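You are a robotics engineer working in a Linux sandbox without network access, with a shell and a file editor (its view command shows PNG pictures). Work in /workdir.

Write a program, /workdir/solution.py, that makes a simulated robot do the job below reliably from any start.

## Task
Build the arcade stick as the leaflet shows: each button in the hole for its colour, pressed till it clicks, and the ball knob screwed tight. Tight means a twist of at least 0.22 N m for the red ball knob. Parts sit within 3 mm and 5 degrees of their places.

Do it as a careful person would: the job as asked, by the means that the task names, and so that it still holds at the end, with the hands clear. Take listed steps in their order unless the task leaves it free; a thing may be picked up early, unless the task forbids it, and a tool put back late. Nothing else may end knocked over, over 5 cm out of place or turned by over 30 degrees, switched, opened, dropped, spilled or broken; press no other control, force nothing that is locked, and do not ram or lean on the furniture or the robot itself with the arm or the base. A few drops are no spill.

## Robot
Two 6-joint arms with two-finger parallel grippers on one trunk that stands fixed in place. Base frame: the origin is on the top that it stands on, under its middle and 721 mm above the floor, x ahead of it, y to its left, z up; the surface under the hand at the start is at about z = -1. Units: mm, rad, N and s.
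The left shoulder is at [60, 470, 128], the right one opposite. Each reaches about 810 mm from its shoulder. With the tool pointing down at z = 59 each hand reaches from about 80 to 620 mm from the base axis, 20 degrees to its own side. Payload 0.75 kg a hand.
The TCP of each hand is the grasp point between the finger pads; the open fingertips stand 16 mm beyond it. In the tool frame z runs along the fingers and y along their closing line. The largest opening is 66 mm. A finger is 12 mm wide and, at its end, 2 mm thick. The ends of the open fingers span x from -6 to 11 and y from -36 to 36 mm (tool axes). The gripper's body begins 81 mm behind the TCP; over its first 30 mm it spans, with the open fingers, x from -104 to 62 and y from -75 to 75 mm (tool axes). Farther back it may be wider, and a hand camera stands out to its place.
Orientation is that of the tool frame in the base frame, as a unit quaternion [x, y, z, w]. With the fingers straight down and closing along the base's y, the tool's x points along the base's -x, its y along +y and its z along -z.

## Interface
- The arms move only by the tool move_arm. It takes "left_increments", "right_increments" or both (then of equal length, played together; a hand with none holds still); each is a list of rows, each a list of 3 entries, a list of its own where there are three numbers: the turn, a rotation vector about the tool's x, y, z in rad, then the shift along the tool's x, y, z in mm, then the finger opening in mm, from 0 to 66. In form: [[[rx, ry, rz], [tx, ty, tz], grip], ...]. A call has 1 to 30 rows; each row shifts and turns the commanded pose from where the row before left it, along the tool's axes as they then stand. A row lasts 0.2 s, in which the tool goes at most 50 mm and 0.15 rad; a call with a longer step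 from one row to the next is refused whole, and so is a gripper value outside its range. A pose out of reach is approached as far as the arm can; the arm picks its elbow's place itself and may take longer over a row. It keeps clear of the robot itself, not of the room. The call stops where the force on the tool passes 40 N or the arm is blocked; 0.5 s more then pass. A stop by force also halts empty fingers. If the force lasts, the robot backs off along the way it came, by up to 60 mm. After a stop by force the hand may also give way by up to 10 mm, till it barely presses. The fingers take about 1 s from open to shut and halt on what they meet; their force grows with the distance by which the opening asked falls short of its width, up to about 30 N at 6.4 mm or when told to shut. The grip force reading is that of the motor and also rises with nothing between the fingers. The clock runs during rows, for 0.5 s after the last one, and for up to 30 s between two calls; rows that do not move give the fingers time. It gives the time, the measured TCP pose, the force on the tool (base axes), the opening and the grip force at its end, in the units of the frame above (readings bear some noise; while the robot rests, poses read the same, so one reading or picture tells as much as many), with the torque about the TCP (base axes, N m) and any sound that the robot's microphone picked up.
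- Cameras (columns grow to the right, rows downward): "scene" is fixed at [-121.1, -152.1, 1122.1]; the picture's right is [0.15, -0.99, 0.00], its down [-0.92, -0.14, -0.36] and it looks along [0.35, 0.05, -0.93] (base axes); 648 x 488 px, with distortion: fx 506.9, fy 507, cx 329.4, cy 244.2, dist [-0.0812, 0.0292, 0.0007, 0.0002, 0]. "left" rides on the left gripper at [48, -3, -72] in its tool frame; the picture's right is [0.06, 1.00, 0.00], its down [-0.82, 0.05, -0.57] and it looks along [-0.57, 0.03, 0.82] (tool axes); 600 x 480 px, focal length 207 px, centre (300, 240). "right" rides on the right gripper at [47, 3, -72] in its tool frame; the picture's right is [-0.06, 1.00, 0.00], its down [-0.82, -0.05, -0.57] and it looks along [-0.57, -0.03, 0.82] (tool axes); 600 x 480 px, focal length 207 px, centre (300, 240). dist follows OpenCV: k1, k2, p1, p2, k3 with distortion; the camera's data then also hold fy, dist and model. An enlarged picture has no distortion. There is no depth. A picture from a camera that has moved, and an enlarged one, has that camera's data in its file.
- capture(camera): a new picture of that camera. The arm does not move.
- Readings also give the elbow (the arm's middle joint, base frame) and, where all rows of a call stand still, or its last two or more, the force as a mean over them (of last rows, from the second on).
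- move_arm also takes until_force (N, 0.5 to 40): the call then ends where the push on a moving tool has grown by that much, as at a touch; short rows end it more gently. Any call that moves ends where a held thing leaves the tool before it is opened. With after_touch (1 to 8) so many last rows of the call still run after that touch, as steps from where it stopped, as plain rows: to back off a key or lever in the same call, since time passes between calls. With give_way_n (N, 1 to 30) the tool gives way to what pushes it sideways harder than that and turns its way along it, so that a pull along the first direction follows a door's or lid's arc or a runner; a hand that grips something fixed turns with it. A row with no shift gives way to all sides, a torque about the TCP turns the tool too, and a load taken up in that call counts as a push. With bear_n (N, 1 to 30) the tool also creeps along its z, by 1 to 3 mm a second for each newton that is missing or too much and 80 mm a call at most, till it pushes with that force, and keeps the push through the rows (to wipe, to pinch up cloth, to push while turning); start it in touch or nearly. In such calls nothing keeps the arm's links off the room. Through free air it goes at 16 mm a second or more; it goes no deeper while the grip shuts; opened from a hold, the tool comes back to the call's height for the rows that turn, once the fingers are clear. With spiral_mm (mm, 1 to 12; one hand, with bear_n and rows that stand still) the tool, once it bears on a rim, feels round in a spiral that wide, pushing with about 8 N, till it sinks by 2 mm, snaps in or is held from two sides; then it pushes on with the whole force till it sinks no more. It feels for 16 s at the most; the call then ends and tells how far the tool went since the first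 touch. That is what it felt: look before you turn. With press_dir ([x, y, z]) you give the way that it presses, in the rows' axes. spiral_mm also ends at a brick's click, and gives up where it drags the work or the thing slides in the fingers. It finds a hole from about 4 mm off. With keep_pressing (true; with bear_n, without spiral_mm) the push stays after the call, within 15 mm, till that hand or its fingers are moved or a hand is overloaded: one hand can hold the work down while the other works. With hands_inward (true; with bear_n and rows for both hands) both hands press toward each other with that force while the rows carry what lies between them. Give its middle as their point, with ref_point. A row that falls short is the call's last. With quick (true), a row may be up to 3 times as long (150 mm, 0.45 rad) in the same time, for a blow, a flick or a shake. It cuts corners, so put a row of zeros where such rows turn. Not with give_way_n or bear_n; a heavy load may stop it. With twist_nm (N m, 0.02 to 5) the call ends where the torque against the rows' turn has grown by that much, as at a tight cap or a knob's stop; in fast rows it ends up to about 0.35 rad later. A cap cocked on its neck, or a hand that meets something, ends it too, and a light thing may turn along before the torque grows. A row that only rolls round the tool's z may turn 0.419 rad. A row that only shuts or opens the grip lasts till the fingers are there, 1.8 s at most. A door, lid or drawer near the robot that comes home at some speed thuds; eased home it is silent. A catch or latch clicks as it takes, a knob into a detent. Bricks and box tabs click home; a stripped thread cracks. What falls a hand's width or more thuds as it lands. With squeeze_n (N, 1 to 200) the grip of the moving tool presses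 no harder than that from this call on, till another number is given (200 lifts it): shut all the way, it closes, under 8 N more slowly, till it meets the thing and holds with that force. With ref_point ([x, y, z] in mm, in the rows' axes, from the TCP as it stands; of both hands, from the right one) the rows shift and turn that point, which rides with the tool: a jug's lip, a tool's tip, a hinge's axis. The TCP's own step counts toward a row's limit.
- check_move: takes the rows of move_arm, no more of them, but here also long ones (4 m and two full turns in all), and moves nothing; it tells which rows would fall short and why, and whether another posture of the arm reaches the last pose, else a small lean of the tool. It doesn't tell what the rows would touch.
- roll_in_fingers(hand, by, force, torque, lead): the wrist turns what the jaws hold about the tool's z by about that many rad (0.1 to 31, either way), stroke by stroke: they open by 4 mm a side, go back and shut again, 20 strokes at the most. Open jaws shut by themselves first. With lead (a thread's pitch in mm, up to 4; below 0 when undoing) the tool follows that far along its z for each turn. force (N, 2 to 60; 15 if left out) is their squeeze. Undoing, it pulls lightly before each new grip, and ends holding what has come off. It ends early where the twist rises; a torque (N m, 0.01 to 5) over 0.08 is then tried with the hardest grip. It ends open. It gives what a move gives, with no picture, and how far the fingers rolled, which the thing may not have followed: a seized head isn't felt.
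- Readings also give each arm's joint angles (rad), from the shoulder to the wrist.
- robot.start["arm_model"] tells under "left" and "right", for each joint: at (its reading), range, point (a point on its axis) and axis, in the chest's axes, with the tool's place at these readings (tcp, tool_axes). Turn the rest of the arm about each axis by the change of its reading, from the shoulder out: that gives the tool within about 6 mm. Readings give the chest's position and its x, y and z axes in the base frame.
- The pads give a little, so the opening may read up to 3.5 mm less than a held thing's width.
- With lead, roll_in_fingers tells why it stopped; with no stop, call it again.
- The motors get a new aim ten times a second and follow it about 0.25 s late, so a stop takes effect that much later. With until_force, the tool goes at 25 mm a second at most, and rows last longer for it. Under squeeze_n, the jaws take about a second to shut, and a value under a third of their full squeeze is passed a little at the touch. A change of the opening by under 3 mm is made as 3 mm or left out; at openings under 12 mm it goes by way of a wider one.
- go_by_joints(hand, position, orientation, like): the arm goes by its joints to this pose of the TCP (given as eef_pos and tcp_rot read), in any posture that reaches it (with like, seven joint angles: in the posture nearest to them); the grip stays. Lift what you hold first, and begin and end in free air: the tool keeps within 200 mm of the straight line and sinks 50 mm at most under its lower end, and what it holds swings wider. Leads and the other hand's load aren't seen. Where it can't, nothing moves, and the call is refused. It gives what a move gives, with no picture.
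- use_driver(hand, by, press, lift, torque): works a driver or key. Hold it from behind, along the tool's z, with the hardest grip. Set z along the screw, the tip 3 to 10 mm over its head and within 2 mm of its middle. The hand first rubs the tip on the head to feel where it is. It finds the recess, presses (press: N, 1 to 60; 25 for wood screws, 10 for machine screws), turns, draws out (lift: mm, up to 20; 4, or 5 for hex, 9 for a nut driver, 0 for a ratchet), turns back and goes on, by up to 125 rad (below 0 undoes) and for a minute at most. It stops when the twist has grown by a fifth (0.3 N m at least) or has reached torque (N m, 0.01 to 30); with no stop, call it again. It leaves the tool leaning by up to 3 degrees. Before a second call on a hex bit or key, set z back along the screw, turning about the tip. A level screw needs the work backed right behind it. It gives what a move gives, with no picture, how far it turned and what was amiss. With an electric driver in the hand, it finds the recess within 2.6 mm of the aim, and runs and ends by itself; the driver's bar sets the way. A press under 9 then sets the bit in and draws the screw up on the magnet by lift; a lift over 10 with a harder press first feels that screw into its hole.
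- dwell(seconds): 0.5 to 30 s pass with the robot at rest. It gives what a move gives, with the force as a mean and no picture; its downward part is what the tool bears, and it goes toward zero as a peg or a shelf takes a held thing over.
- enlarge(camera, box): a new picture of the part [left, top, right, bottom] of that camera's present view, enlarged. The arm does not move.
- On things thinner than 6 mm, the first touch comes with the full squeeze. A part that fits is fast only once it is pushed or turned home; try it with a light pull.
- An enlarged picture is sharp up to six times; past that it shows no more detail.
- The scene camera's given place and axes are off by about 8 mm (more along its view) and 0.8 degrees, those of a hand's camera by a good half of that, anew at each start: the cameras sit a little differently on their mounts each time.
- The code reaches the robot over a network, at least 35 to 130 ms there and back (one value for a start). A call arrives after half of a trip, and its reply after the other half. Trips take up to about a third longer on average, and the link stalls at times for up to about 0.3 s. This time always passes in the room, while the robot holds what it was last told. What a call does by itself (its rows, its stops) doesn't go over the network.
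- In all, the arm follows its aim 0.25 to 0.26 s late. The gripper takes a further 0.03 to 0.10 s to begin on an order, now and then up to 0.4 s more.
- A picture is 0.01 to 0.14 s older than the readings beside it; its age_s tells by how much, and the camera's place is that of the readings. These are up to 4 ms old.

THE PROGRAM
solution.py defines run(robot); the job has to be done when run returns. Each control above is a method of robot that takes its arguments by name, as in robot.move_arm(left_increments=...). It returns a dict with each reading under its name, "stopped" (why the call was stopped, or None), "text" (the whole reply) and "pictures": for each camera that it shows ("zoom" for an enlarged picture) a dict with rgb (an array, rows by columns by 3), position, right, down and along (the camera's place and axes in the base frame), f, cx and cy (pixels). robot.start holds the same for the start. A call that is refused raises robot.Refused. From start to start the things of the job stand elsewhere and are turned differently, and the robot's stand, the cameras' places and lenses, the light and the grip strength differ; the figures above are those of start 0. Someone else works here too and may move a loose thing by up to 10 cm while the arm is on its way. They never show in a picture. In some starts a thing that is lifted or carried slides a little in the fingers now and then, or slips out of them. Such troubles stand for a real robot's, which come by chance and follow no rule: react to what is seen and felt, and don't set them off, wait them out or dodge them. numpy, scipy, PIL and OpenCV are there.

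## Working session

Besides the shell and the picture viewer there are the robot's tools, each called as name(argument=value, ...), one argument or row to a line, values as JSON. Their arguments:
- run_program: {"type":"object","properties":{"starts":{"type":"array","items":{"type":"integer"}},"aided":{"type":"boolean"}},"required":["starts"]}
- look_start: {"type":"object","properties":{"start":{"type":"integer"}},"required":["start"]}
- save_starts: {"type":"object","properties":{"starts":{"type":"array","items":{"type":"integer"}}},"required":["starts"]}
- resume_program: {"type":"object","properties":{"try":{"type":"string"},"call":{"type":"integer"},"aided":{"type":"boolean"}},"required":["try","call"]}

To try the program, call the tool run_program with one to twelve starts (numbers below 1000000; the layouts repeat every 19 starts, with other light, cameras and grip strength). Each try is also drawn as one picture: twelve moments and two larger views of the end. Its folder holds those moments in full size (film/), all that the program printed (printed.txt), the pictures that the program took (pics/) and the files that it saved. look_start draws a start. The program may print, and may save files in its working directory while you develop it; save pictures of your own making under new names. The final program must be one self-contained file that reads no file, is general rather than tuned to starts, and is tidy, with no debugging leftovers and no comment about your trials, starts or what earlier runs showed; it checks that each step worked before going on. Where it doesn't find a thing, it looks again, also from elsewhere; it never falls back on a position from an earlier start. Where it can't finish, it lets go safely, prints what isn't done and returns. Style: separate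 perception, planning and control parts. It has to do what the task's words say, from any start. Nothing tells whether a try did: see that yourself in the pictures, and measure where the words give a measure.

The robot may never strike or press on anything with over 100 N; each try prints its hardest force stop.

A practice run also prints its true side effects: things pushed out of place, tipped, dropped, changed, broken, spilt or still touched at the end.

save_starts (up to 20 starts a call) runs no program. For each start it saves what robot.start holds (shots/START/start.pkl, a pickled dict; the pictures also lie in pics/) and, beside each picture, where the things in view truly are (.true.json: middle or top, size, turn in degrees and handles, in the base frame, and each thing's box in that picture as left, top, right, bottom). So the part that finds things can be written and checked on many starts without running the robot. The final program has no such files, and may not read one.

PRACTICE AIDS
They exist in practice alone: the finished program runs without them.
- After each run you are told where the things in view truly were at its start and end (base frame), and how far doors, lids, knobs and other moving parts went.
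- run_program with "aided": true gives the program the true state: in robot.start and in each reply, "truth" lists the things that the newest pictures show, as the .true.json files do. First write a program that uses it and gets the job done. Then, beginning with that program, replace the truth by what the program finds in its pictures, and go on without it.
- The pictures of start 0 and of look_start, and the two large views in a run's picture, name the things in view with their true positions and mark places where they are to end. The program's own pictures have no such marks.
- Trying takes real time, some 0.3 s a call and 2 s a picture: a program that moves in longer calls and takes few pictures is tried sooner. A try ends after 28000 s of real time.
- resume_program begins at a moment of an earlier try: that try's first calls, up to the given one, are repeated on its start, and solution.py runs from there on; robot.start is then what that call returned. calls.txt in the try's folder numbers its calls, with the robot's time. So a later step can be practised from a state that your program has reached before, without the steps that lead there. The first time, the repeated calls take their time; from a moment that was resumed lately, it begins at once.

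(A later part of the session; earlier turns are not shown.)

```bash
cd /workdir/dev && ./lg 036_start112 470 540 'parts|STEP|SETBACK' ; cat src/10_model.py
```

```text
483 === STEP 12 wrist rest ck 483
486 parts 486 [('ball knob',238,334,6,1.0),('dust washer',257,234,7,1.0),('shaft sleeve',248,284,7,0.98)]
488 parts 488 [('dust washer',257,234,7,1.0),('shaft sleeve',246,282,-0,1.0),('ball knob',236,333,-1,1.0)]
490 parts 490 [('dust washer',257,234,7,1.0),('shaft sleeve',246,282,-0,1.0),('ball knob',236,333,-1,1.0)]
492 parts 492 [('dust washer',257,234,7,1.0),('shaft sleeve',246,282,-0,1.0),('ball knob',236,333,-1,1.0)]
494 parts 494 [('dust washer',257,234,7,1.0),('ball knob',236,333,-1,1.0),('shaft sleeve',248,284,7,1.0)]
496 parts 496 [('dust washer',257,234,7,1.0),('ball knob',236,333,-1,1.0),('shaft sleeve',248,284,7,1.0)]
498 parts 498 [('dust washer',257,234,7,1.0),('ball knob',236,333,-1,1.0),('shaft sleeve',248,284,7,1.0)]
501 parts 501 [('dust washer',257,234,7,1.0),('ball knob',236,333,-1,1.0),('shaft sleeve',248,284,7,1.0)]
503 parts 503 [('dust washer',257,234,7,1.0),('ball knob',236,333,-1,1.0),('shaft sleeve',248,284,7,1.0)]
503 SETBACK it was not found
508 parts 508 [('dust washer',257,234,7,1.0),('ball knob',236,333,-1,1.0),('shaft sleeve',248,284,7,1.0)]
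511 parts 511 [('ball knob',236,333,-1,1.0),('dust washer',258,234,8,1.0),('shaft sleeve',248,284,7,1.0)]
513 parts 513 [('dust washer',258,234,8,1.0),('shaft sleeve',248,284,7,1.0),('ball knob',236,333,-0,1.0)]
515 parts 515 [('dust washer',258,234,8,1.0),('shaft sleeve',248,284,7,1.0),('ball knob',236,333,-0,1.0)]
517 parts 517 [('dust washer',258,234,8,1.0),('shaft sleeve',248,284,7,1.0),('ball knob',236,333,-0,1.0)]
519 parts 519 [('dust washer',258,234,8,1.0),('shaft sleeve',248,284,7,1.0),('ball knob',236,333,-0,1.0)]
521 parts 521 [('dust washer',258,234,8,1.0),('shaft sleeve',248,284,7,1.0),('ball knob',236,333,-0,1.0)]
523 parts 523 [('dust washer',258,234,8,1.0),('shaft sleeve',248,284,7,1.0),('ball knob',236,333,-0,1.0)]
526 parts 526 [('dust washer',258,234,8,1.0),('shaft sleeve',248,284,7,1.0),('ball knob',236,333,-0,1.0)]
528 parts 528 [('dust washer',258,234,8,1.0),('shaft sleeve',248,284,7,1.0),('ball knob',236,333,-0,1.0)]
528 SETBACK it was not found
533 parts 533 [('dust washer',258,234,8,1.0),('shaft sleeve',248,284,7,1.0),('ball knob',236,333,-0,1.0)]
536 parts 536 [('ball knob',236,333,-0,1.0),('dust washer',258,234,7,1.0),('shaft sleeve',248,284,7,1.0)]
538 parts 538 [('dust washer',258,234,7,1.0),('shaft sleeve',248,284,7,1.0),('ball knob',237,334,6,1.0)]
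540 parts 540 [('dust washer',258,234,7,1.0),('shaft sleeve',248,284,7,1.0),('ball knob',237,334,6,1.0)]


# ======================================================================================
# Models of the kit and of the hand
# ======================================================================================
# The kit is drawn here at its nominal size; its true size is measured at each start.

DARK = np.array([-1.0, -1.0, -1.0]) / 3
SMALL_HOLES = [(u, 74) for u in (-12, 28, 68, 108)]
LARGE_HOLES = [(u, v - row) for row in (0, 44)
               for u, v in ((-18, 14), (24, 26), (66, 26), (108, 20))]
HOLES = [(place, 11.75) for place in SMALL_HOLES] + [(place, 14.75) for place in LARGE_HOLES]
PLATE_HALF = (145.0, 100.0)
PLATE_CORNERS = np.array([(1, -1, 0), (1, 1, 0), (-1, 1, 0), (-1, -1, 0)]) * (*PLATE_HALF, 0)
PLATE_THICKNESS = 4.8
CASE_HEIGHT = 48.0
BOARD_THICKNESS = 8.0
SHAFT = (-92, 0)
SHAFT_HEIGHT = 45.0
PINS = [(-5, -76), (95, -76)]
PIN_HEIGHT = 11.0
ARROWS = [carry(frame((*SHAFT, 0), k * np.pi / 4 * UP), [(29, -5.5, 0), (38.8, 0, 0), (29, 5.5, 0)])
          for k in range(8)]

# One finger in the tool frame, y counted outward from its pad, as its camera sees it.
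FINGER_OUTLINE = np.array([(16.4, 19.6, -24), (8.7, 1.9, 16), (8.7, 0, 16), (-1.1, 0, 16),
                           (-16.1, 4, -24), (-35, 8, -70), (-60, 200, -70), (21, 200, -38),
                           (21, 40, -38)])
FINGER_END = [(8.7, 0, 16), (-1.1, 0, 16)]
BODY_CORNERS = list(itertools.product((-104, 62), (-75, 75), (-81,)))
WRIST_OUTLINE = list(itertools.product((-34, 34), np.linspace(-75, 75, 7), (-96,)))
FINGERTIP = np.array([3.8, 0.0, 16.0])
WIDEST = 66.0


@dataclass
class Edges:
    """Points on outlines, their tangents, the way out, and the colour that falls going out."""

    points: np.ndarray
    tangents: np.ndarray
    outward: np.ndarray
    tint: np.ndarray

    @classmethod
    def of(cls, *columns):
        return cls(*(np.array(column, float).reshape(-1, 3)
                     for column in np.broadcast_arrays(*columns)))

    @classmethod
    def joined(cls, pieces):
        return cls(*(np.vstack(column) for column in zip(*(vars(p).values() for p in pieces))))

    @classmethod
    def line(cls, start, end, outward, tint, count, trim=0.04):
        shares = np.linspace(trim, 1 - trim, count)[:, None]
        return cls.of(start + shares * (end - start), end - start, outward, tint)

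    @classmethod
    def bore(cls, centre, radius, eye, depth=None):
        """The dark opening of a hole. Its far side has an edge only under a wall of known depth."""
        outward = spokes(32)
        points = centre + radius * outward
        far = ((eye - points) * outward).sum(1) < 0
        points[far, 2] -= depth or 0
        edges = cls.of(points, np.cross(UP, outward), outward, DARK)
        return edges.only(~far) if depth is None else edges

    def only(self, chosen):
        return Edges(*(column[chosen] for column in vars(self).values()))


def finger_outlines(opening):
    return [(FINGER_OUTLINE + (0, opening / 2, 0)) * (1, side, 1) for side in (-1, 1)]


class FingerShape:
    """Both fingers, in the tool frame."""

    @staticmethod
    def edges(eye, view):
        pieces = []
        for side, corners in zip((-1, 1), finger_outlines(view.opening)):
            pieces += [Edges.line(corners[0], corners[1], (1, 0, 0), DARK, 30, 0.07),
                       Edges.line(corners[2], corners[3], (0, -side, 1), DARK, 12, 0.15),
                       Edges.line(corners[3], corners[4], (0, -side, 0), DARK, 30)]
        return Edges.joined(pieces)


class CaseShape:
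    """The top plate with the buttons in it; its frame lies in the middle of the upper face."""

    def __init__(self, scale, buttons=()):
        self.scale, self.buttons = scale, buttons

    def edges(self, eye, view):
        depth = PLATE_THICKNESS * self.scale
        pieces = [Edges.bore(np.r_[place, 0] * self.scale, radius * self.scale, eye, depth)
                  for place, radius in HOLES[len(self.buttons):]]
        for step in self.buttons:
            foot = np.r_[step.place, step.seat]
            if step.kind.colour != "white" and unit(eye - foot)[2] > 0.6:
                edges = step.kind.shape.edges(eye - foot, view)
                edges.points += foot
                pieces.append(edges.only(np.flatnonzero(edges.points[:, 2] > -0.1)[::2]))
        for corners in np.array(ARROWS) * self.scale:
            for start, end in zip(corners, np.roll(corners, -1, 0)):
                pieces.append(Edges.line(start, end, np.cross(end - start, UP), -DARK, 4, 0.27))
        corners = PLATE_CORNERS * self.scale
        for start, end in zip(corners, np.roll(corners, -1, 0)):
            outward = np.cross(end - start, UP)
            drop = depth * UP * ((eye - start) @ outward > 0)
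            pieces.append(Edges.line(start - drop, end - drop, outward, -DARK, 40))
        return Edges.joined(pieces)


class RoundShape:
    """A turned part, given by (radius, height) from its foot up.

    bore is the radius of a hole in its top, socket that of a hole in its foot.
    """

    def __init__(self, profile, tint, bore=0.0, socket=0.0):
        self.profile = np.array(profile, float)
        self.tint, self.bore, self.socket = np.array(tint, float), bore, socket
        self.radius, self.height = self.profile.max(0)

    def scaled(self, scale):
        return RoundShape(self.profile * scale, self.tint, self.bore * scale, self.socket * scale)

    def hull(self):
        return np.vstack([r * spokes(24) + z * UP for r, z in self.profile])

    def edges(self, eye, view):
        rings = np.vstack([(0, 0), self.profile, (0, self.height)])
        normals = unit(np.diff(rings, axis=0)[:, ::-1] * (1, -1))
        pieces = [self._rim(rings[i + 1], normals[i], normals[i + 1], eye)
                  for i in range(len(self.profile))]
        pieces += [self._flank(rings[i], rings[i + 1], normals[i], eye, side)
                   for i in range(1, len(self.profile)) for side in (-1, 1)]
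        edges = Edges.joined(piece for piece in pieces if piece)
        edges = edges.only(self._against_background(edges.points, eye))
        if self.bore and unit(eye)[2] > 0.5:
            # The hand shades the top face, so the bore stands in for the upper rim.
            edges = Edges.joined([edges.only(edges.points[:, 2] < self.height - 1),
                                  Edges.bore(self.height * UP, self.bore, eye)])
        if self.socket and unit(eye)[2] < -0.4:
            edges = Edges.joined([edges, Edges.bore(0 * UP, self.socket, eye, 0)])
        return edges

    def _rim(self, ring, below, above, eye):
        radial = spokes(64)
        points, below, above = (r * radial + z * UP for r, z in (ring, below, above))
        turning = ((eye - points) * below).sum(1) * ((eye - points) * above).sum(1) < 0
        return Edges.of(points, np.cross(UP, radial), below + above, self.tint).only(turning)

    def _flank(self, lower, upper, normal, eye, side):
        reach = normal[0] * norm(eye[:2])
        offset = normal[0] * lower[0] - normal[1] * (eye[2] - lower[1])
        if abs(offset) >= abs(reach):
            return None
        angle = bearing(eye) + side * np.arccos(offset / reach)
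        radial = np.array([np.cos(angle), np.sin(angle), 0])
        start, end, outward = (r * radial + z * UP for r, z in (lower, upper, normal))
        count = round(norm(np.cross(end - start, unit(eye - start))) / 1.2)
        return Edges.line(start, end, outward, self.tint, count, 0.5 / max(count, 1))

    def _against_background(self, points, eye):
        rays = points[:, None] + np.arange(-40, 40, 0.8)[:, None] * unit(eye - points)[:, None]
        solid = np.interp(rays[..., 2], self.profile[:, 1], self.profile[:, 0])
        inside = ((norm(rays[..., :2], axis=-1) < solid - 0.1)
                  & (abs(rays[..., 2] - self.height / 2) < self.height / 2 - 0.1))
        return ~inside.any(1)


class BarShape:
    """The wrist rest: a bar along x with two holes."""

    def __init__(self, size, tint, spacing, bore):
        self.size, self.tint = np.array(size, float), np.array(tint, float)
        self.spacing, self.bore = spacing, bore
        self.radius, self.height = self.size[1] / 2, self.size[2]

    def scaled(self, scale):
        return BarShape(self.size * scale, self.tint, self.spacing * scale, self.bore * scale)

    def hull(self):
        return np.array(list(itertools.product((-0.5, 0.5), (-0.5, 0.5), (0, 1)))) * self.size

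    def edges(self, eye, view):
        middle = self.height / 2 * UP
        faces = np.vstack([np.eye(3), -np.eye(3)])
        facing = ((eye - middle - faces * self.size / 2) * faces).sum(1) > 0
        pieces = [self._hole(np.array([side * self.spacing / 2, 0, self.height]), eye,
                             held=view.opening < self.size[1] + 1) for side in (-1, 1)]
        for front, back in itertools.product(faces[facing], faces[~facing]):
            half = np.cross(front, back) * self.size / 2
            centre = middle + (front + back) * self.size / 2
            pieces.append(Edges.line(centre - half, centre + half, front + back, self.tint,
                                     int(norm(half) / 1.5)))
        return Edges.joined(pieces)

    def _hole(self, centre, eye, held):
        """A hole's dark mouth or, seen from straight above, the gap that one looks through."""
        offset = ((eye - centre) * self.height / (eye - centre)[2])[:2]
        if norm(offset) > 1.5 * self.bore:
            return Edges.bore(centre, self.bore, eye, 0)
        gap = Edges.bore(centre, self.bore, eye, self.height)
        gap = gap.only(abs(gap.outward[:, :2] @ offset) > offset @ offset / (2 * self.bore))
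        return Edges.of(gap.points, gap.tangents, -gap.outward, DARK) if held else gap


# Colours are in linear light, in units of the plate's grey. The tint is a mix of the channels
# that is higher on the part than round it; the rule tells the part's pixels.
COLOURS = {
    "red": ((0.5, -1.5, 0), lambda r, g, b: (r > 5 * g) & (r > 4 * b) & (r > 0.15)),
    "green": ((-1, 1, -0.5), lambda r, g, b: (g > 2 * r) & (g > 2 * b) & (g > 0.08)),
    "blue": ((-1, -0.3, 1), lambda r, g, b: (b > 3 * r) & (b > 2 * g) & (b > 0.1)),
    "yellow": ((0.3, 0.5, -1.8), lambda r, g, b: (g > 8 * b) & (g > 0.4 * r) & (r > 0.9 * g)
               & (r > 0.4)),
    "white": ((-0.3, 0, 1), lambda r, g, b: (r < 1.8 * b) & (b < 1.5 * r) & (b > 0.55)),
    "black": (DARK, lambda r, g, b: np.maximum(np.maximum(r, g), b) < 0.2),
    "brown": ((1, -3, 0.8), lambda r, g, b: (0.19 * r + 0.44 * b > 0.56 * g) & (r > 1.35 * g)
              & (r < 5 * g) & (r > 0.12)),
}


@dataclass(eq=False)
class Kind:
    """A sort of part. Heights count from its foot."""

    name: str
    role: str
    colour: str
    shape: object
    side: str           # the arm on whose board it comes
    waist: float        # where the pads take it
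    tips: float         # where the fingertips then are
    stand: float = 0.0  # how high it is held over its board


@dataclass(eq=False)
class Step:
    """A step of the leaflet. Heights are those of the part's foot over the plate."""

    kind: Kind
    place: np.ndarray
    entry: float
    seat: float


def button_profile(radius):
    return [(radius - 2.4, 0), (radius - 0.5, 3.1), (radius - 0.5, 20), (radius + 1.8, 20),
            (radius + 1.8, 27.6), (radius + 0.6, 28.7), (radius - 2.6, 28.7), (radius - 2.6, 31.2),
            (radius - 6.5, 32.6), (2, 33.2)]


def ball_profile(radius, middle):
    angles = np.linspace(np.arccos(middle / radius), np.pi - 0.1, 18)
    return np.c_[radius * np.sin(angles), middle - radius * np.cos(angles)]


def leaflet(scale):
    """The leaflet's steps in their order, for a kit of this size."""
    kinds = {}

    def step(name, role, colour, shape, side, heights, place, entry, seat):
        kind = Kind(name, role, colour, shape.scaled(scale), side, *np.multiply(heights, scale))
        return Step(kinds.setdefault(name, kind), np.multiply(place, scale), entry * scale,
                    seat * scale)

    def turned(profile, colour, bore=0.0, socket=0.0):
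        return RoundShape(profile, COLOURS[colour][0], bore, socket)

    small = ("white", "black", "black", "white")
    large = ("red", "yellow", "blue", "green", "blue", "green", "red", "yellow")
    rows = (("small", 12, "left", small, SMALL_HOLES), ("large", 15, "right", large, LARGE_HOLES))
    steps = [step(f"{size} {colour} button", "button", colour,
                  turned(button_profile(radius), colour), side, (24, 17.5), place, 0, -20)
             for size, radius, side, colours, places in rows
             for colour, place in zip(colours, places)]
    return steps + [
        step("wrist rest", "rest", "brown", BarShape((140, 30, 16), COLOURS["brown"][0], 100, 4.5),
             "left", (11, 5.5), np.mean(PINS, 0), PIN_HEIGHT, 0),
        step("dust washer", "washer", "black", turned([(19, 0), (19, 4)], "black"),
             "left", (2, -4, 7), SHAFT, SHAFT_HEIGHT, 0),
        step("shaft sleeve", "sleeve", "white",
             turned([(6.9, 0), (7.5, 0.6), (7.5, 29.8), (6.9, 30.4)], "white", 4.9),
             "left", (24, 17), SHAFT, SHAFT_HEIGHT, 4),
        step("ball knob", "ball", "red", turned(ball_profile(17.5, 15), "red", socket=3.4),
             "left", (15, 8.5), SHAFT, SHAFT_HEIGHT, 34.4)]
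```

```bash
cd /workdir/dev && cat src/20_percept.py
```

```text
# ======================================================================================
# Perception
# ======================================================================================

FREE = (30, 30, 30, 0.3, 0.3, 0.3)
TUMBLED = 0.12  # a part that tilts more than this does not stand on its foot
NO_EDGES = (np.empty((0, 3)), np.empty((0, 4)), np.empty(0), 0)


def camera_pose(picture):
    axes = np.c_[picture["right"], picture["down"], picture["along"]]
    return frame(picture["position"], Rotation.from_matrix(axes).as_matrix())


class View:
    """A hand camera's picture in linear light, with what the arm read when it was taken."""

    def __init__(self, picture, pose, joints, opening, balance):
        self.light = ((picture["rgb"] / 255.0) ** 2.2 * balance).astype(np.float32)
        self.focal = picture["f"]
        self.centre = np.array([picture["cx"], picture["cy"]]) - 0.5
        self.pose, self.joints, self.opening = pose, joints, opening
        self.clear = np.zeros(self.light.shape[:2], np.uint8)
        self.clear[3:-3, 3:-3] = 1
        self.floor = -np.inf  # nothing shows below this height

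    def pixels(self, points):
        local = carry(inverse(self.pose), points)
        return self.centre + self.focal * local[..., :2] / np.maximum(local[..., 2:], 1.0)

    def on_level(self, pixels, height):
        """Where the rays through these pixels meet a level plane."""
        rays = np.c_[(pixels - self.centre) / self.focal, np.ones(len(pixels))]
        rays = rays @ self.pose[:3, :3].T
        return self.pose[:3, 3] + rays * (height - self.pose[2, 3]) / rays[:, 2:]

    def hide(self, points, convex=True):
        """Marks what lies behind the outline of these points as not seen."""
        outline = np.clip(self.pixels(points), -5000, 5000).round().astype(np.int32)
        outline = cv2.convexHull(outline) if convex else outline
        self.clear = self.clear.copy()
        cv2.fillPoly(self.clear, [outline], 0)
        cv2.polylines(self.clear, [outline], True, 0, 3 + int(self.focal / 100))


def sample(image, pixels):
    """Reads an image at a two-dimensional array of pixels."""
    pixels = np.clip(pixels, -5000, 5000).astype(np.float32)
    return cv2.remap(image, pixels, None, cv2.INTER_LINEAR, borderMode=cv2.BORDER_REPLICATE)


@dataclass
class Fit:
    """A pose from matching a shape's outline, with how many of its points showed and fitted."""

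    pose: np.ndarray
    shown: int
    matched: int
    information: np.ndarray

    @property
    def support(self):
        return self.matched / max(self.shown, 1)


def find_edges(view, shape, pose, reach):
    """Looks across each outline point for its edge in the picture, up to reach mm away.

    Gives the points (shape's frame), the planes through the camera in which their edges lie,
    the size of a pixel at them, and the number of points in sight.
    """
    to_camera = inverse(view.pose) @ pose
    eye = inverse(to_camera)[:3, 3]
    edges = shape.edges(eye, view)
    if not len(edges.points):
        return NO_EDGES
    depth = carry(to_camera, edges.points)[:, 2]
    pixels = view.pixels(carry(pose, edges.points))
    shown = ((depth > 15) & (sample(view.clear, pixels[None])[0] > 0)
             & (carry(pose, edges.points)[:, 2] > view.floor))
    if not shown.any():
        return NO_EDGES
    edges, pixels, grain = edges.only(shown), pixels[shown], depth[shown] / view.focal

    normals = np.cross(edges.tangents, edges.points - eye)
    normals *= np.sign((normals * edges.outward).sum(1, keepdims=True))
    across = unit((normals @ to_camera[:3, :3].T)[:, :2])
    along = across[:, ::-1] * (1, -1)
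    span = np.maximum(reach / grain, 1.5)[:, None]
    width = int(min(span.max(), 80) + 3)
    steps = np.arange(-width, width + 0.1, 0.5)
    probes = pixels[:, None] + steps[:, None] * across[:, None]
    colours = sum(sample(view.light, probes + k * along[:, None]) for k in (-1, 0, 1)) / 3
    # A wide search on a coloured part goes by hue, so as not to end on an edge of its shading.
    by_hue = (edges.tint.max(1) > 0) & (edges.tint.sum(1) < 0) & (span[:, 0] > 7)
    colours[by_hue] /= colours[by_hue].mean(-1, keepdims=True) + 0.1
    likeness = (colours * edges.tint[:, None]).sum(-1)
    fall = cv2.filter2D(likeness, -1, np.array([[0.5, 1, 1, 0, -1, -1, -0.5]]) / 2.5)
    contrast = fall / (cv2.blur(colours.mean(-1), (7, 1)) + 0.04)

    peaks = (fall >= np.roll(fall, 1, 1)) & (fall > np.roll(fall, -1, 1)) & (contrast > 0.12)
    peaks &= (abs(steps) <= np.minimum(span, width - 1)) & (sample(view.clear, probes) > 0)
    merit = peaks * np.sqrt(abs(fall * contrast)) * np.exp(-0.5 * (steps / span) ** 2)
    rows = np.flatnonzero(merit.any(1))
    best = merit[rows].argmax(1)
    before, top, after = (fall[rows, best + k] for k in (-1, 0, 1))
    shift = steps[best] + 0.25 * (before - after) / (before - 2 * top + after)

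    found = (pixels[rows] + shift[:, None] * across[rows] - view.centre) / view.focal
    planes = unit(np.c_[across[rows], -(across[rows] * found).sum(1)]) @ view.pose[:3, :3].T
    return edges.points[rows], np.c_[planes, -planes @ view.pose[:3, 3]], grain[rows], shown.sum()


def fit_outline(views, shape, guess, doubt, reaches=(4, 2, 1), pivot=(0, 0, 0)):
    """Moves a shape onto its edges in the views.

    doubt gives the guess's uncertainty along and about the shape's own axes, at the pivot.
    """
    origin, back = guess @ frame(pivot), frame(-np.array(pivot, float))
    prior = np.diag(1 / np.maximum(doubt, 1e-6) ** 2)
    pose, information, shown, matched = origin, prior, 0, 0
    for reach in reaches:
        found = [find_edges(view, shape, pose @ back, reach) for view in views]
        points, planes, grain = (np.concatenate([f[k] for f in found]) for k in range(3))
        shown, points = sum(f[3] for f in found), carry(back, points)
        noise = np.hypot(0.3 * grain, 0.1)
        for slack in (reach / 2, reach / 4, reach / 8, reach / 8):
            normals = planes[:, :3] @ pose[:3, :3]
            gaps = (carry(pose, points) * planes[:, :3]).sum(1) + planes[:, 3]
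            weights = 1 / (3 * noise) ** 2 / (1 + gaps ** 2 / (noise ** 2 + slack ** 2)) ** 1.5
            jacobian = np.c_[normals, np.cross(points, normals)]
            information = (jacobian.T * weights) @ jacobian + prior
            step = -np.linalg.solve(information, jacobian.T @ (weights * gaps)
                                    + prior @ six(inverse(origin) @ pose))
            pose = pose @ frame(step[:3], step[3:])
            matched = int((abs(gaps) < 2.5 * noise).sum())
    return Fit(pose @ back, shown, matched, information)


def top_view(view, height, step, slant=0.8):
    """The picture laid flat on a level plane: each cell's place, colour and visibility."""
    xs, ys = np.meshgrid(np.arange(-40, 620, step), np.arange(-560, 560, step))
    places = np.dstack([xs, ys, np.full(xs.shape, height)])
    pixels = view.pixels(places)
    steep = unit(view.pose[:3, 3] - places)[..., 2] > np.cos(slant)
    return places, sample(view.light, pixels), (sample(view.clear, pixels) > 0) & steep


def spots(mask, places, least, most):
    """Middles of the compact patches whose area in square mm lies between two bounds."""
    step = places[0, 1, 0] - places[0, 0, 0]
    _, _, stats, middles = cv2.connectedComponentsWithStats(mask.astype(np.uint8))
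    area = stats[:, 4] * step ** 2
    good = (area > least) & (area < most) & (stats[:, 4] > 0.3 * stats[:, 2:4].max(1) ** 2)
    return (middles[good] * step + places[0, 0, :2]) @ (1, 1j)


def case_guesses(view, height, scale, leeway):
    """Matches dark spots to the holes and bright ones to the arrows round the shaft.

    Gives, best first, the matched places on the case and where they lie on the plane.
    """
    places, colours, seen = top_view(view, height, 1.5, 1.05)
    bright, pale = colours.max(-1), colours.min(-1)
    around = cv2.morphologyEx(bright, cv2.MORPH_CLOSE, np.ones((29, 29)))
    beneath = cv2.morphologyEx(pale, cv2.MORPH_OPEN, np.ones((11, 11)))
    found = [spots(seen & (bright < 0.15 * around), places, 140, 1100),
             spots(seen & (pale > 1.6 * beneath + 0.02), places, 15, 130)]
    drawn = [np.array([place for place, _ in HOLES]) @ (scale, scale * 1j),
             np.mean(ARROWS, 1)[:, :2] @ (scale, scale * 1j)]
    pairs = [[(4, 6), (8, 10), (5, 7), (9, 11), (4, 9), (6, 11), (0, 5), (3, 6)],
             [(k, (k + 3) % 8) for k in range(8)]]
    maps = [(p, (q - p) / (model[j] - model[i]), model[i])
            for marks, model, chosen in zip(found, drawn, pairs) for i, j in chosen
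            for p, q in itertools.permutations(marks, 2)
            if abs(abs(q - p) / abs(model[j] - model[i]) - 1) < leeway]
    model, marks = np.concatenate(drawn), np.concatenate(found)
    unlike = np.not_equal.outer(np.arange(len(model)) < len(HOLES),
                                np.arange(len(marks)) < len(found[0]))
    guesses = {}
    for origin, turn, anchor in maps:
        misses = abs((origin + turn * (model - anchor))[:, None] - marks) + 100 * unlike
        allowed = 3 + leeway / 4 * abs(model - anchor)
        hit = misses.min(1) < allowed
        if hit.sum() >= 5:
            nearest = misses.argmin(1)[hit]
            merit = (1 - 0.5 * misses.min(1) / allowed)[hit].sum()
            guesses[hit.tobytes(), nearest.tobytes()] = (merit, model[hit], marks[nearest])
    return [guess[1:] for guess in sorted(guesses.values(), key=lambda guess: -guess[0])]


def find_case_freely(view):
    """The nominal case in a view whose own pose is only roughly known, or None."""
    fits = []
    for model, marks in case_guesses(view, CASE_HEIGHT - 5, 1.0, 0.28)[:3]:
        pixels = view.pixels(np.c_[marks.real, marks.imag, np.full(len(marks), CASE_HEIGHT - 5)])
        _, turn, shift = cv2.solvePnP(np.c_[model.real, model.imag, np.zeros(len(model))],
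                                      (pixels - view.centre) / view.focal, np.eye(3), None,
                                      flags=cv2.SOLVEPNP_SQPNP)
        guess = view.pose @ frame(shift.ravel(), turn.ravel())
        fits.append(fit_outline([view], CaseShape(1.0), guess, FREE, (8, 8, 4, 2, 1)))
    fits = [fit for fit in fits if fit.matched > 150 and fit.support > 0.6 and tilt(fit.pose) < 0.3]
    return max(fits, key=lambda fit: fit.matched, default=None)


def fit_fingers(views, mount):
    """The tool's pose in the camera's frame, from the fingers at several openings."""
    for view in views:
        view.pose = np.eye(4)
    doubt = (6, 6, 8, 0.02, 0.02, 0.02)
    guesses = [inverse(frame((x, y, 0)) @ mount) for x in (-6, 0, 6) for y in (-5, 5)]
    fits = [fit_outline(views, FingerShape, guess, doubt, (6, 4, 2, 1, 0.5), mount[:3, 3])
            for guess in guesses]
    return max(fits, key=lambda fit: fit.matched)


def plate_balance(view, case):
    """Channel gains that make the plate a neutral grey of brightness 1."""
    us, vs = np.meshgrid(np.linspace(-130, 130, 40), np.linspace(-90, 90, 30))
    pixels = view.pixels(carry(case, np.dstack([us, vs, 0 * us])))
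    grey = np.median(sample(view.light, pixels)[sample(view.clear, pixels) > 0], axis=0)
    return 1 / grey


@dataclass
class Calibration:
    offsets: np.ndarray
    mount: np.ndarray
    case: np.ndarray
    scale: float
    misfit: np.ndarray


def calibrate(chain, fingers, sightings):
    """Finds the joints' zero errors, the camera's mount, and the case's place and size.

    sightings holds joint readings, the nominal case's pose in the camera, and a number that
    changes where the case has been moved.
    """
    units = np.array([1, 1, 1, 1e-3, 1e-3, 1e-3])
    stays = sorted({stay for _, _, stay in sightings})
    starts = {stay: chain.pose_at(joints) @ inverse(fingers.pose) @ seen
              for joints, seen, stay in sightings}
    pivot = frame(inverse(fingers.pose)[:3, 3])
    firmness = np.linalg.cholesky(fingers.information).T * units / 2

    def unpack(x):
        change = x[6:12] * units
        mount = inverse(fingers.pose @ pivot @ frame(change[:3], change[3:]) @ inverse(pivot))
        cases = {stay: frame((*(starts[stay][:2, 3] + own[:2]), CASE_HEIGHT + x[13]),
                             (bearing(starts[stay][:, 0]) + own[2] / 1000) * UP)
                 for stay, own in zip(stays, x[14:].reshape(-1, 3))}
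        return x[:6] / 1000, mount, cases, 1 + x[12] / 1000

    def misfits(x):
        offsets, mount, cases, scale = unpack(x)
        rows = []
        for joints, seen, stay in sightings:
            camera = chain.pose_at(joints + offsets) @ mount
            case = camera @ frame(seen[:3, 3] * scale, seen[:3, :3])
            rows.append(six(inverse(cases[stay]) @ case) / (0.3, 0.3, 0.4, 2e-3, 2e-3, 1.5e-3))
        return np.array(rows)

    def residuals(x):
        return np.r_[misfits(x).ravel(), x[:6] / (5, 40, 40, 40, 40, 40), firmness @ x[6:12]]

    x = least_squares(residuals, np.zeros(14 + 3 * len(stays))).x
    x = least_squares(residuals, x, loss="soft_l1", f_scale=2).x
    offsets, mount, cases, scale = unpack(x)
    return Calibration(offsets, mount, cases[stays[-1]], scale, abs(misfits(x)).max(1))


@dataclass(eq=False)
class Item:
    """A part as it was last seen."""

    kind: Kind
    pose: np.ndarray
    merit: float = 1.0
    sure: bool = True  # false for a tumbled part that has been seen from one side only

    @property
    def middle(self):
        return carry(self.pose, self.kind.shape.height / 2 * UP)

    def hull(self):
        return carry(self.pose, self.kind.shape.hull())


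@dataclass
class Scene:
    """What is known of the bench."""

    case: np.ndarray
    scale: float
    loose: list = field(default_factory=list)
    fitted: list = field(default_factory=list)

    @property
    def table(self):
        return self.case[2, 3] - CASE_HEIGHT * self.scale

    @property
    def board(self):
        return self.table + BOARD_THICKNESS * self.scale

    def place_of(self, step, height):
        return self.case @ frame((*step.place, height))

    def assembled(self):
        return [Item(step.kind, self.place_of(step, step.seat)) for step in self.fitted]

    def over_plate(self, point, margin=0.0):
        return (abs(carry(inverse(self.case), point)[:2]) < np.multiply(PLATE_HALF, self.scale)
                + margin).all()

    def floor_under(self, item):
        if self.over_plate(item.middle) and item.middle[2] > self.case[2, 3] - 10:
            return self.case[2, 3]
        return min(item.hull()[:, 2].min(), self.board)

    def mask_plate(self, view, item):
        """Marks in a view what the plate hides of an item in a hole or beside the case."""
        if self.over_plate(item.middle, -10):
            view.floor = self.case[2, 3] - 3
        elif item.middle[2] < self.case[2, 3] - 10:
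            view.hide(carry(self.case, PLATE_CORNERS * self.scale))

    def openings(self):
        """Outlines of the plate's holes."""
        return [carry(self.case, ((*place, 0) + radius * spokes(24)) * self.scale)
                for place, radius in HOLES]


def coloured(colour, light):
    return COLOURS[colour][1](*np.moveaxis(light, -1, 0))


def judged(views, kind, fit):
    """A fit as an item; its merit tells how well outline and colour agree with the pictures."""
    item, inside, length = Item(kind, fit.pose), [], 0
    for view in views:
        outline = kind.shape.edges(carry(inverse(fit.pose), view.pose[:3, 3]), view).points
        if len(outline):
            rays = carry(fit.pose, outline) - item.middle
            pixels = view.pixels(item.middle + np.array([0.45, 0.65, 0.85])[:, None, None] * rays)
            matches = coloured(kind.colour, sample(view.light, pixels))
            inside += list(matches[sample(view.clear, pixels) > 0])
            length += len(outline)
    support = fit.matched / max(fit.shown, 0.6 * length, 1)
    item.merit = support * min(1.0, sum(inside) / (0.6 * len(inside) + 1))
    return item


def colour_spots(view, kind, height):
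    """Pixels at which a patch of this kind's colour and width stands out."""
    step = 2.0
    places, colours, seen = top_view(view, height, step)
    width = kind.shape.radius / step
    mask = (coloured(kind.colour, colours) & seen).astype(np.float32)
    likeness = colours @ kind.shape.tint if kind.colour == "white" else mask
    stands_out = (cv2.GaussianBlur(likeness, None, 0.55 * width)
                  - cv2.GaussianBlur(likeness, None, 1.3 * width))
    peaks = stands_out == cv2.dilate(stands_out, np.ones((int(width) * 2 - 1,) * 2))
    peaks &= (stands_out > 0.07) & (cv2.GaussianBlur(mask, None, 0.5 * width) > 0.35)
    return view.pixels(places[peaks][np.argsort(-stands_out[peaks])[:12]])


def fit_resting(view, kind, guess, reaches=(8, 4, 2, 1)):
    """Fits a part that rests on something, so that it can only shift and turn about the vertical.

    The bar's long edges fit wherever it lies along them, so it is tried at several places.
    """
    bar, upward = kind.role == "rest", abs(guess[2, :3])
    doubt = np.r_[15 - 13.5 * upward, 0.3 * upward * (1, 1, bar)]
    pivot = kind.shape.height / 2 * UP
    fits = [fit_outline([view], kind.shape, guess @ frame((along, 0, 0)), doubt, reaches, pivot)
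            for along in (range(-40, 41, 8) if bar else [0])]
    return max((judged([view], kind, fit) for fit in fits), key=lambda item: item.merit)


def bar_guesses(view, scene, kind, floor):
    """Poses of the wrist rest at which it covers the most of its colour."""
    step = 2.0
    places, colours, seen = top_view(view, floor + kind.shape.height * 0.7, step)
    around = cv2.morphologyEx(colours[..., 1], cv2.MORPH_CLOSE, np.ones((25, 25)))
    mask = np.float32(coloured(kind.colour, colours) & seen & (colours[..., 1] < 0.6 * around))
    offsets = np.dstack(np.meshgrid(*[np.arange(-40, 41) * step] * 2))
    guesses = []
    for angle in np.linspace(0, np.pi, 30, endpoint=False):
        outside = (abs(offsets @ rotation(angle * UP)[:2, :2]) - kind.shape.size[:2] / 2).max(-1)
        stencil = (outside < 0) - 0.5 * ((outside > 3) & (outside < 10))
        cover = cv2.filter2D(mask, -1, stencil / (outside < 0).sum())
        place = places.reshape(-1, 3)[cover.argmax()]
        guesses.append((cover.max(), frame((*place[:2], floor), angle * UP)))
    return [pose for cover, pose in sorted(guesses, key=lambda g: -g[0])[:3]
            if cover > 0.25 and scene.over_plate(pose[:3, 3]) == (floor > scene.board)]


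def floors_under(view, scene, kind, pixel):
    """The heights of what a part seen at a pixel may lie on."""
    plate = scene.case[2, 3]
    on_plate = scene.over_plate(view.on_level(pixel[None], plate + kind.shape.height / 2)[0])
    return [plate] if on_plate else [scene.board, scene.table]


def seeds_for(view, scene, kind, in_holes=False):
    """Pixels at which loose parts of a kind may be."""
    bare, holes = view.clear, [] if in_holes else scene.openings()
    for outline in [item.hull() for item in scene.assembled()] + holes:
        view.hide(outline)
    pixels = colour_spots(view, kind, scene.board + 20)
    view.clear = bare
    return pixels


def find_standing(view, scene, kind):
    """The loose parts of a kind that stand on their feet in the view."""
    if kind.role == "rest":
        guesses = [guess for floor in (scene.board, scene.table, scene.case[2, 3])
                   for guess in bar_guesses(view, scene, kind, floor)]
    else:
        guesses = [frame(view.on_level(pixel[None], floor + lift + height)[0] - height * UP)
                   for pixel in seeds_for(view, scene, kind)
                   for floor in floors_under(view, scene, kind, pixel)
                   for lift in {0, kind.stand}
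                   for height in np.multiply((0.5, 0.9), kind.shape.height)]
    items = [fit_resting(view, kind, guess) for guess in guesses]
    return [item for item in items if item.merit > 0.6]


def attitudes(kind, middle):
    """Poses of a turned part round its middle: upright, cocked, on its side and on its top."""
    turns = [0 * UP] + [angle * axis for angle in (0.6, 1.45, 2.4) for axis in spokes(8)]
    return [frame(middle, turn) @ frame(-kind.shape.height / 2 * UP) for turn in turns]


def fit_tumbled(views, kind, guesses):
    """The best fit of a part that may lie in any attitude."""
    pivot = kind.shape.height / 2 * UP
    doubt = (8, 8, 8, 0.4, 0.4, 0.4 * (kind.role == "rest"))
    rough = sorted((fit_outline(views, kind.shape, guess, doubt, (8, 4, 2), pivot)
                    for guess in guesses), key=lambda fit: -fit.matched * fit.support)
    fine = [fit_outline(views, kind.shape, fit.pose, doubt, (4, 2, 1, 0.6), pivot)
            for fit in rough[:6]]
    item = max((judged(views, kind, fit) for fit in fine), key=lambda item: item.merit)
    if kind.role in ("washer", "sleeve") and item.pose[2, 2] < 0:
        item.pose = item.pose @ frame(2 * pivot, (np.pi, 0, 0))
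    return item


def find_tumbled(view, scene, kind, standing):
    """Rough sightings of parts of a kind in any attitude, apart from those plainly standing."""
    if kind.role == "rest":
        groups = [bar_guesses(view, scene, kind, floor)
                  for floor in (scene.board, scene.case[2, 3] + 5, scene.case[2, 3] + 13)]
    else:
        groups = [attitudes(kind, view.on_level(
            pixel[None], floors_under(view, scene, kind, pixel)[0] + 8)[0])
            for pixel in seeds_for(view, scene, kind, in_holes=kind.colour != "black")[:6]]
    plain = [item for item in standing if item.merit > 0.85]
    items = [fit_tumbled([view], kind, guesses) for guesses in groups if guesses
             and not any(overlap(Item(kind, guesses[0]), other) for other in plain)]
    return [Item(kind, item.pose, item.merit, sure=False) for item in items if item.merit > 0.5]


def overlap(first, second):
    return (norm(first.middle - second.middle)
            < 0.85 * (first.kind.shape.radius + second.kind.shape.radius))


def distinct(items):
    """Of items that would take up the same room, the likeliest."""
    def likelihood(item):
        at_home = (item.pose[1, 3] > 0) == (item.kind.side == "left")
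        return item.merit + 0.15 * at_home + 0.1 * item.sure

    kept = []
    for item in sorted(items, key=likelihood, reverse=True):
        if not any(overlap(item, other) for other in kept):
            kept.append(item)
    return kept


def ball_attitude(views, ball):
    """The ball's pose, turned so that its flat and its socket agree best with the views.

    A ball that shows neither is taken to stand on its flat.
    """
    kind, waist = ball.kind, ball.kind.waist * UP
    level = frame(carry(ball.pose, waist) - waist)
    turns = np.vstack([angle * spokes(60) for angle in np.linspace(0, np.pi, 31)])
    axes = Rotation.from_rotvec(turns).as_matrix().transpose(0, 2, 1)
    flats = -axes[:, 2]
    probes = (np.vstack([0 * UP, 1.9 * kind.shape.socket * spokes(8)]) - waist) @ axes
    votes = 4.0 * (norm(turns, axis=1) == 0)
    for view in views:
        centre = carry(fit_outline([view], kind.shape, level, (3, 3, 3, 0, 0, 0)).pose, waist)
        sight = unit(view.pose[:3, 3] - centre)
        rim = unit(spokes(72) - np.outer(spokes(72) @ sight, sight))
        pixels = view.pixels(centre + (kind.shape.radius - 0.8) * rim)[None]
        bare = np.where(coloured(kind.colour, sample(view.light, pixels)), -0.5, 1)
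        votes += (flats @ rim.T > 0.92) @ (bare * sample(view.clear, pixels))[0]
        red = sample(view.light, view.pixels(centre + probes))[..., 0]
        votes += (flats @ sight > 0.3) * np.where(red[:, 0] < 0.55 * red[:, 1:].min(1), 12, -6)
    tied = (votes > votes.max() - 0.1) & (norm(turns - turns[votes.argmax()], axis=1) < 0.6)
    return level @ frame(waist, turns[tied].mean(0)) @ frame(-waist)


def refit_tumbled(views, scene, item):
    """An item as near views from several sides show it, in whatever attitude it lies."""
    kind = item.kind
    for view in views:
        scene.mask_plate(view, item)
    middle = np.maximum(item.middle, (-np.inf, -np.inf, scene.table + kind.shape.height / 2))
    turned = [] if kind.role == "rest" else attitudes(kind, middle)
    lifted = [raised(item.pose, lift) for lift in (0, -10, -20, 10)]
    seen = fit_tumbled(views, kind, lifted + turned)
    if kind.role == "ball":
        seen.pose = ball_attitude(views, seen)
    elif tilt(seen.pose) < TUMBLED:
        seen.pose = frame(seen.middle - kind.shape.height / 2 * UP, yaw(seen.pose) * UP)
    return seen


def refit_loose(view, scene, item):
    """An item as a near view shows it, resting at whichever height suits its apparent size."""
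    scene.mask_plate(view, item)
    foot, eye, fits = item.hull()[:, 2].min(), view.pose[:3, 3], []
    floors = {scene.board, scene.board + item.kind.stand, scene.table}
    if scene.floor_under(item) > scene.board:
        floors = {scene.case[2, 3]}
    if min(abs(foot - floor) for floor in floors) > 3:
        floors.add(foot)
    for floor in floors:
        shift = (item.middle - eye) * (floor - foot) / (item.middle - eye)[2]
        fits += [fit_resting(view, item.kind, guess, (*wide, 2, 1, 0.6))
                 for guess in (frame(shift) @ item.pose, raised(item.pose, shift[2]))
                 for wide in ((8, 4), (3,))]
    return max(fits, key=lambda fit: fit.merit)


def refit_held(view, kind, tool, hold):
    """A part between the fingers: it can slide along them and swing about their closing line."""
    ball, bar = kind.role == "ball", kind.role == "rest"
    doubt = (3, 1, 3, 0, 0, 0) if ball else (3, 1, 3, 0.02, 0.12, 0.02 * bar)
    swings = [0] if ball else [0, 0.3, -0.3]
    searches = [(1.2, 0, 0, 0)] + [(4, down, 0, swing) for down in (0, 5, 10) for swing in swings]
    if bar:
        searches += [(4, 0, along, 0) for along in range(-48, 49, 6)]
    waist, best = kind.waist * UP, None
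    for reach, down, along, swing in searches:
        slip = frame(waist, (0, swing, 0)) @ frame((along, 0, 0) - waist)
        guess = raised(tool @ hold, -down) @ slip
        item = judged([view], kind, fit_outline([view], kind.shape, guess, doubt,
                                                (reach, min(reach, 2), 1, 0.6), waist))
        if best is None or item.merit > best.merit + 0.05:
            best = item
        if best.merit > 0.88:
            break
    return best


def refit_fitted(view, scene, step):
    """The part of a step, looked for on its way from the entry to its seat."""
    kind, best, view.floor = step.kind, None, scene.case[2, 3] - 1
    turns = (0.02, 0.03, 0.02) if kind.role == "rest" else (0, 0, 0)
    for height in np.arange(step.seat, step.entry, 5.0):
        item = judged([view], kind, fit_outline([view], kind.shape, scene.place_of(step, height),
                                                (0.7, 0.7, 3, *turns), (3, 1.5, 1, 0.6)))
        if best is None or item.merit > best.merit + 0.15:
            best = item
    return best


def refit_case(view, scene, guess, reaches=(5, 2, 1)):
    """The case as a calibrated camera shows it near a guess, or None."""
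    bare, buttons = view.clear, scene.fitted[:len(HOLES)]
    for step in scene.fitted[len(HOLES):]:
        view.hide(Item(step.kind, guess @ frame((*step.place, step.seat))).hull())
    fit = fit_outline([view], CaseShape(scene.scale, buttons), guess,
                      (8, 8, 0.7, 0.003, 0.003, 0.06), reaches)
    view.clear = bare
    doubt = np.sqrt(np.diag(inverse(fit.information)))
    return fit if fit.matched >= 40 and fit.support > 0.55 and doubt[:2].max() < 1 else None


def find_case_again(view, scene):
    """The case anywhere in a calibrated camera's view, or None."""
    height, fits = scene.case[2, 3], []
    for model, marks in case_guesses(view, height, scene.scale, 0.06)[:12]:
        turn, shift = np.linalg.lstsq(np.c_[model, np.ones(len(model))], marks, rcond=None)[0]
        guess = frame((shift.real, shift.imag, height), np.angle(turn) * UP)
        fits.append(refit_case(view, scene, guess, (8, 4, 2, 1)))
    return max(filter(None, fits), key=lambda fit: fit.matched * fit.support, default=None)
```

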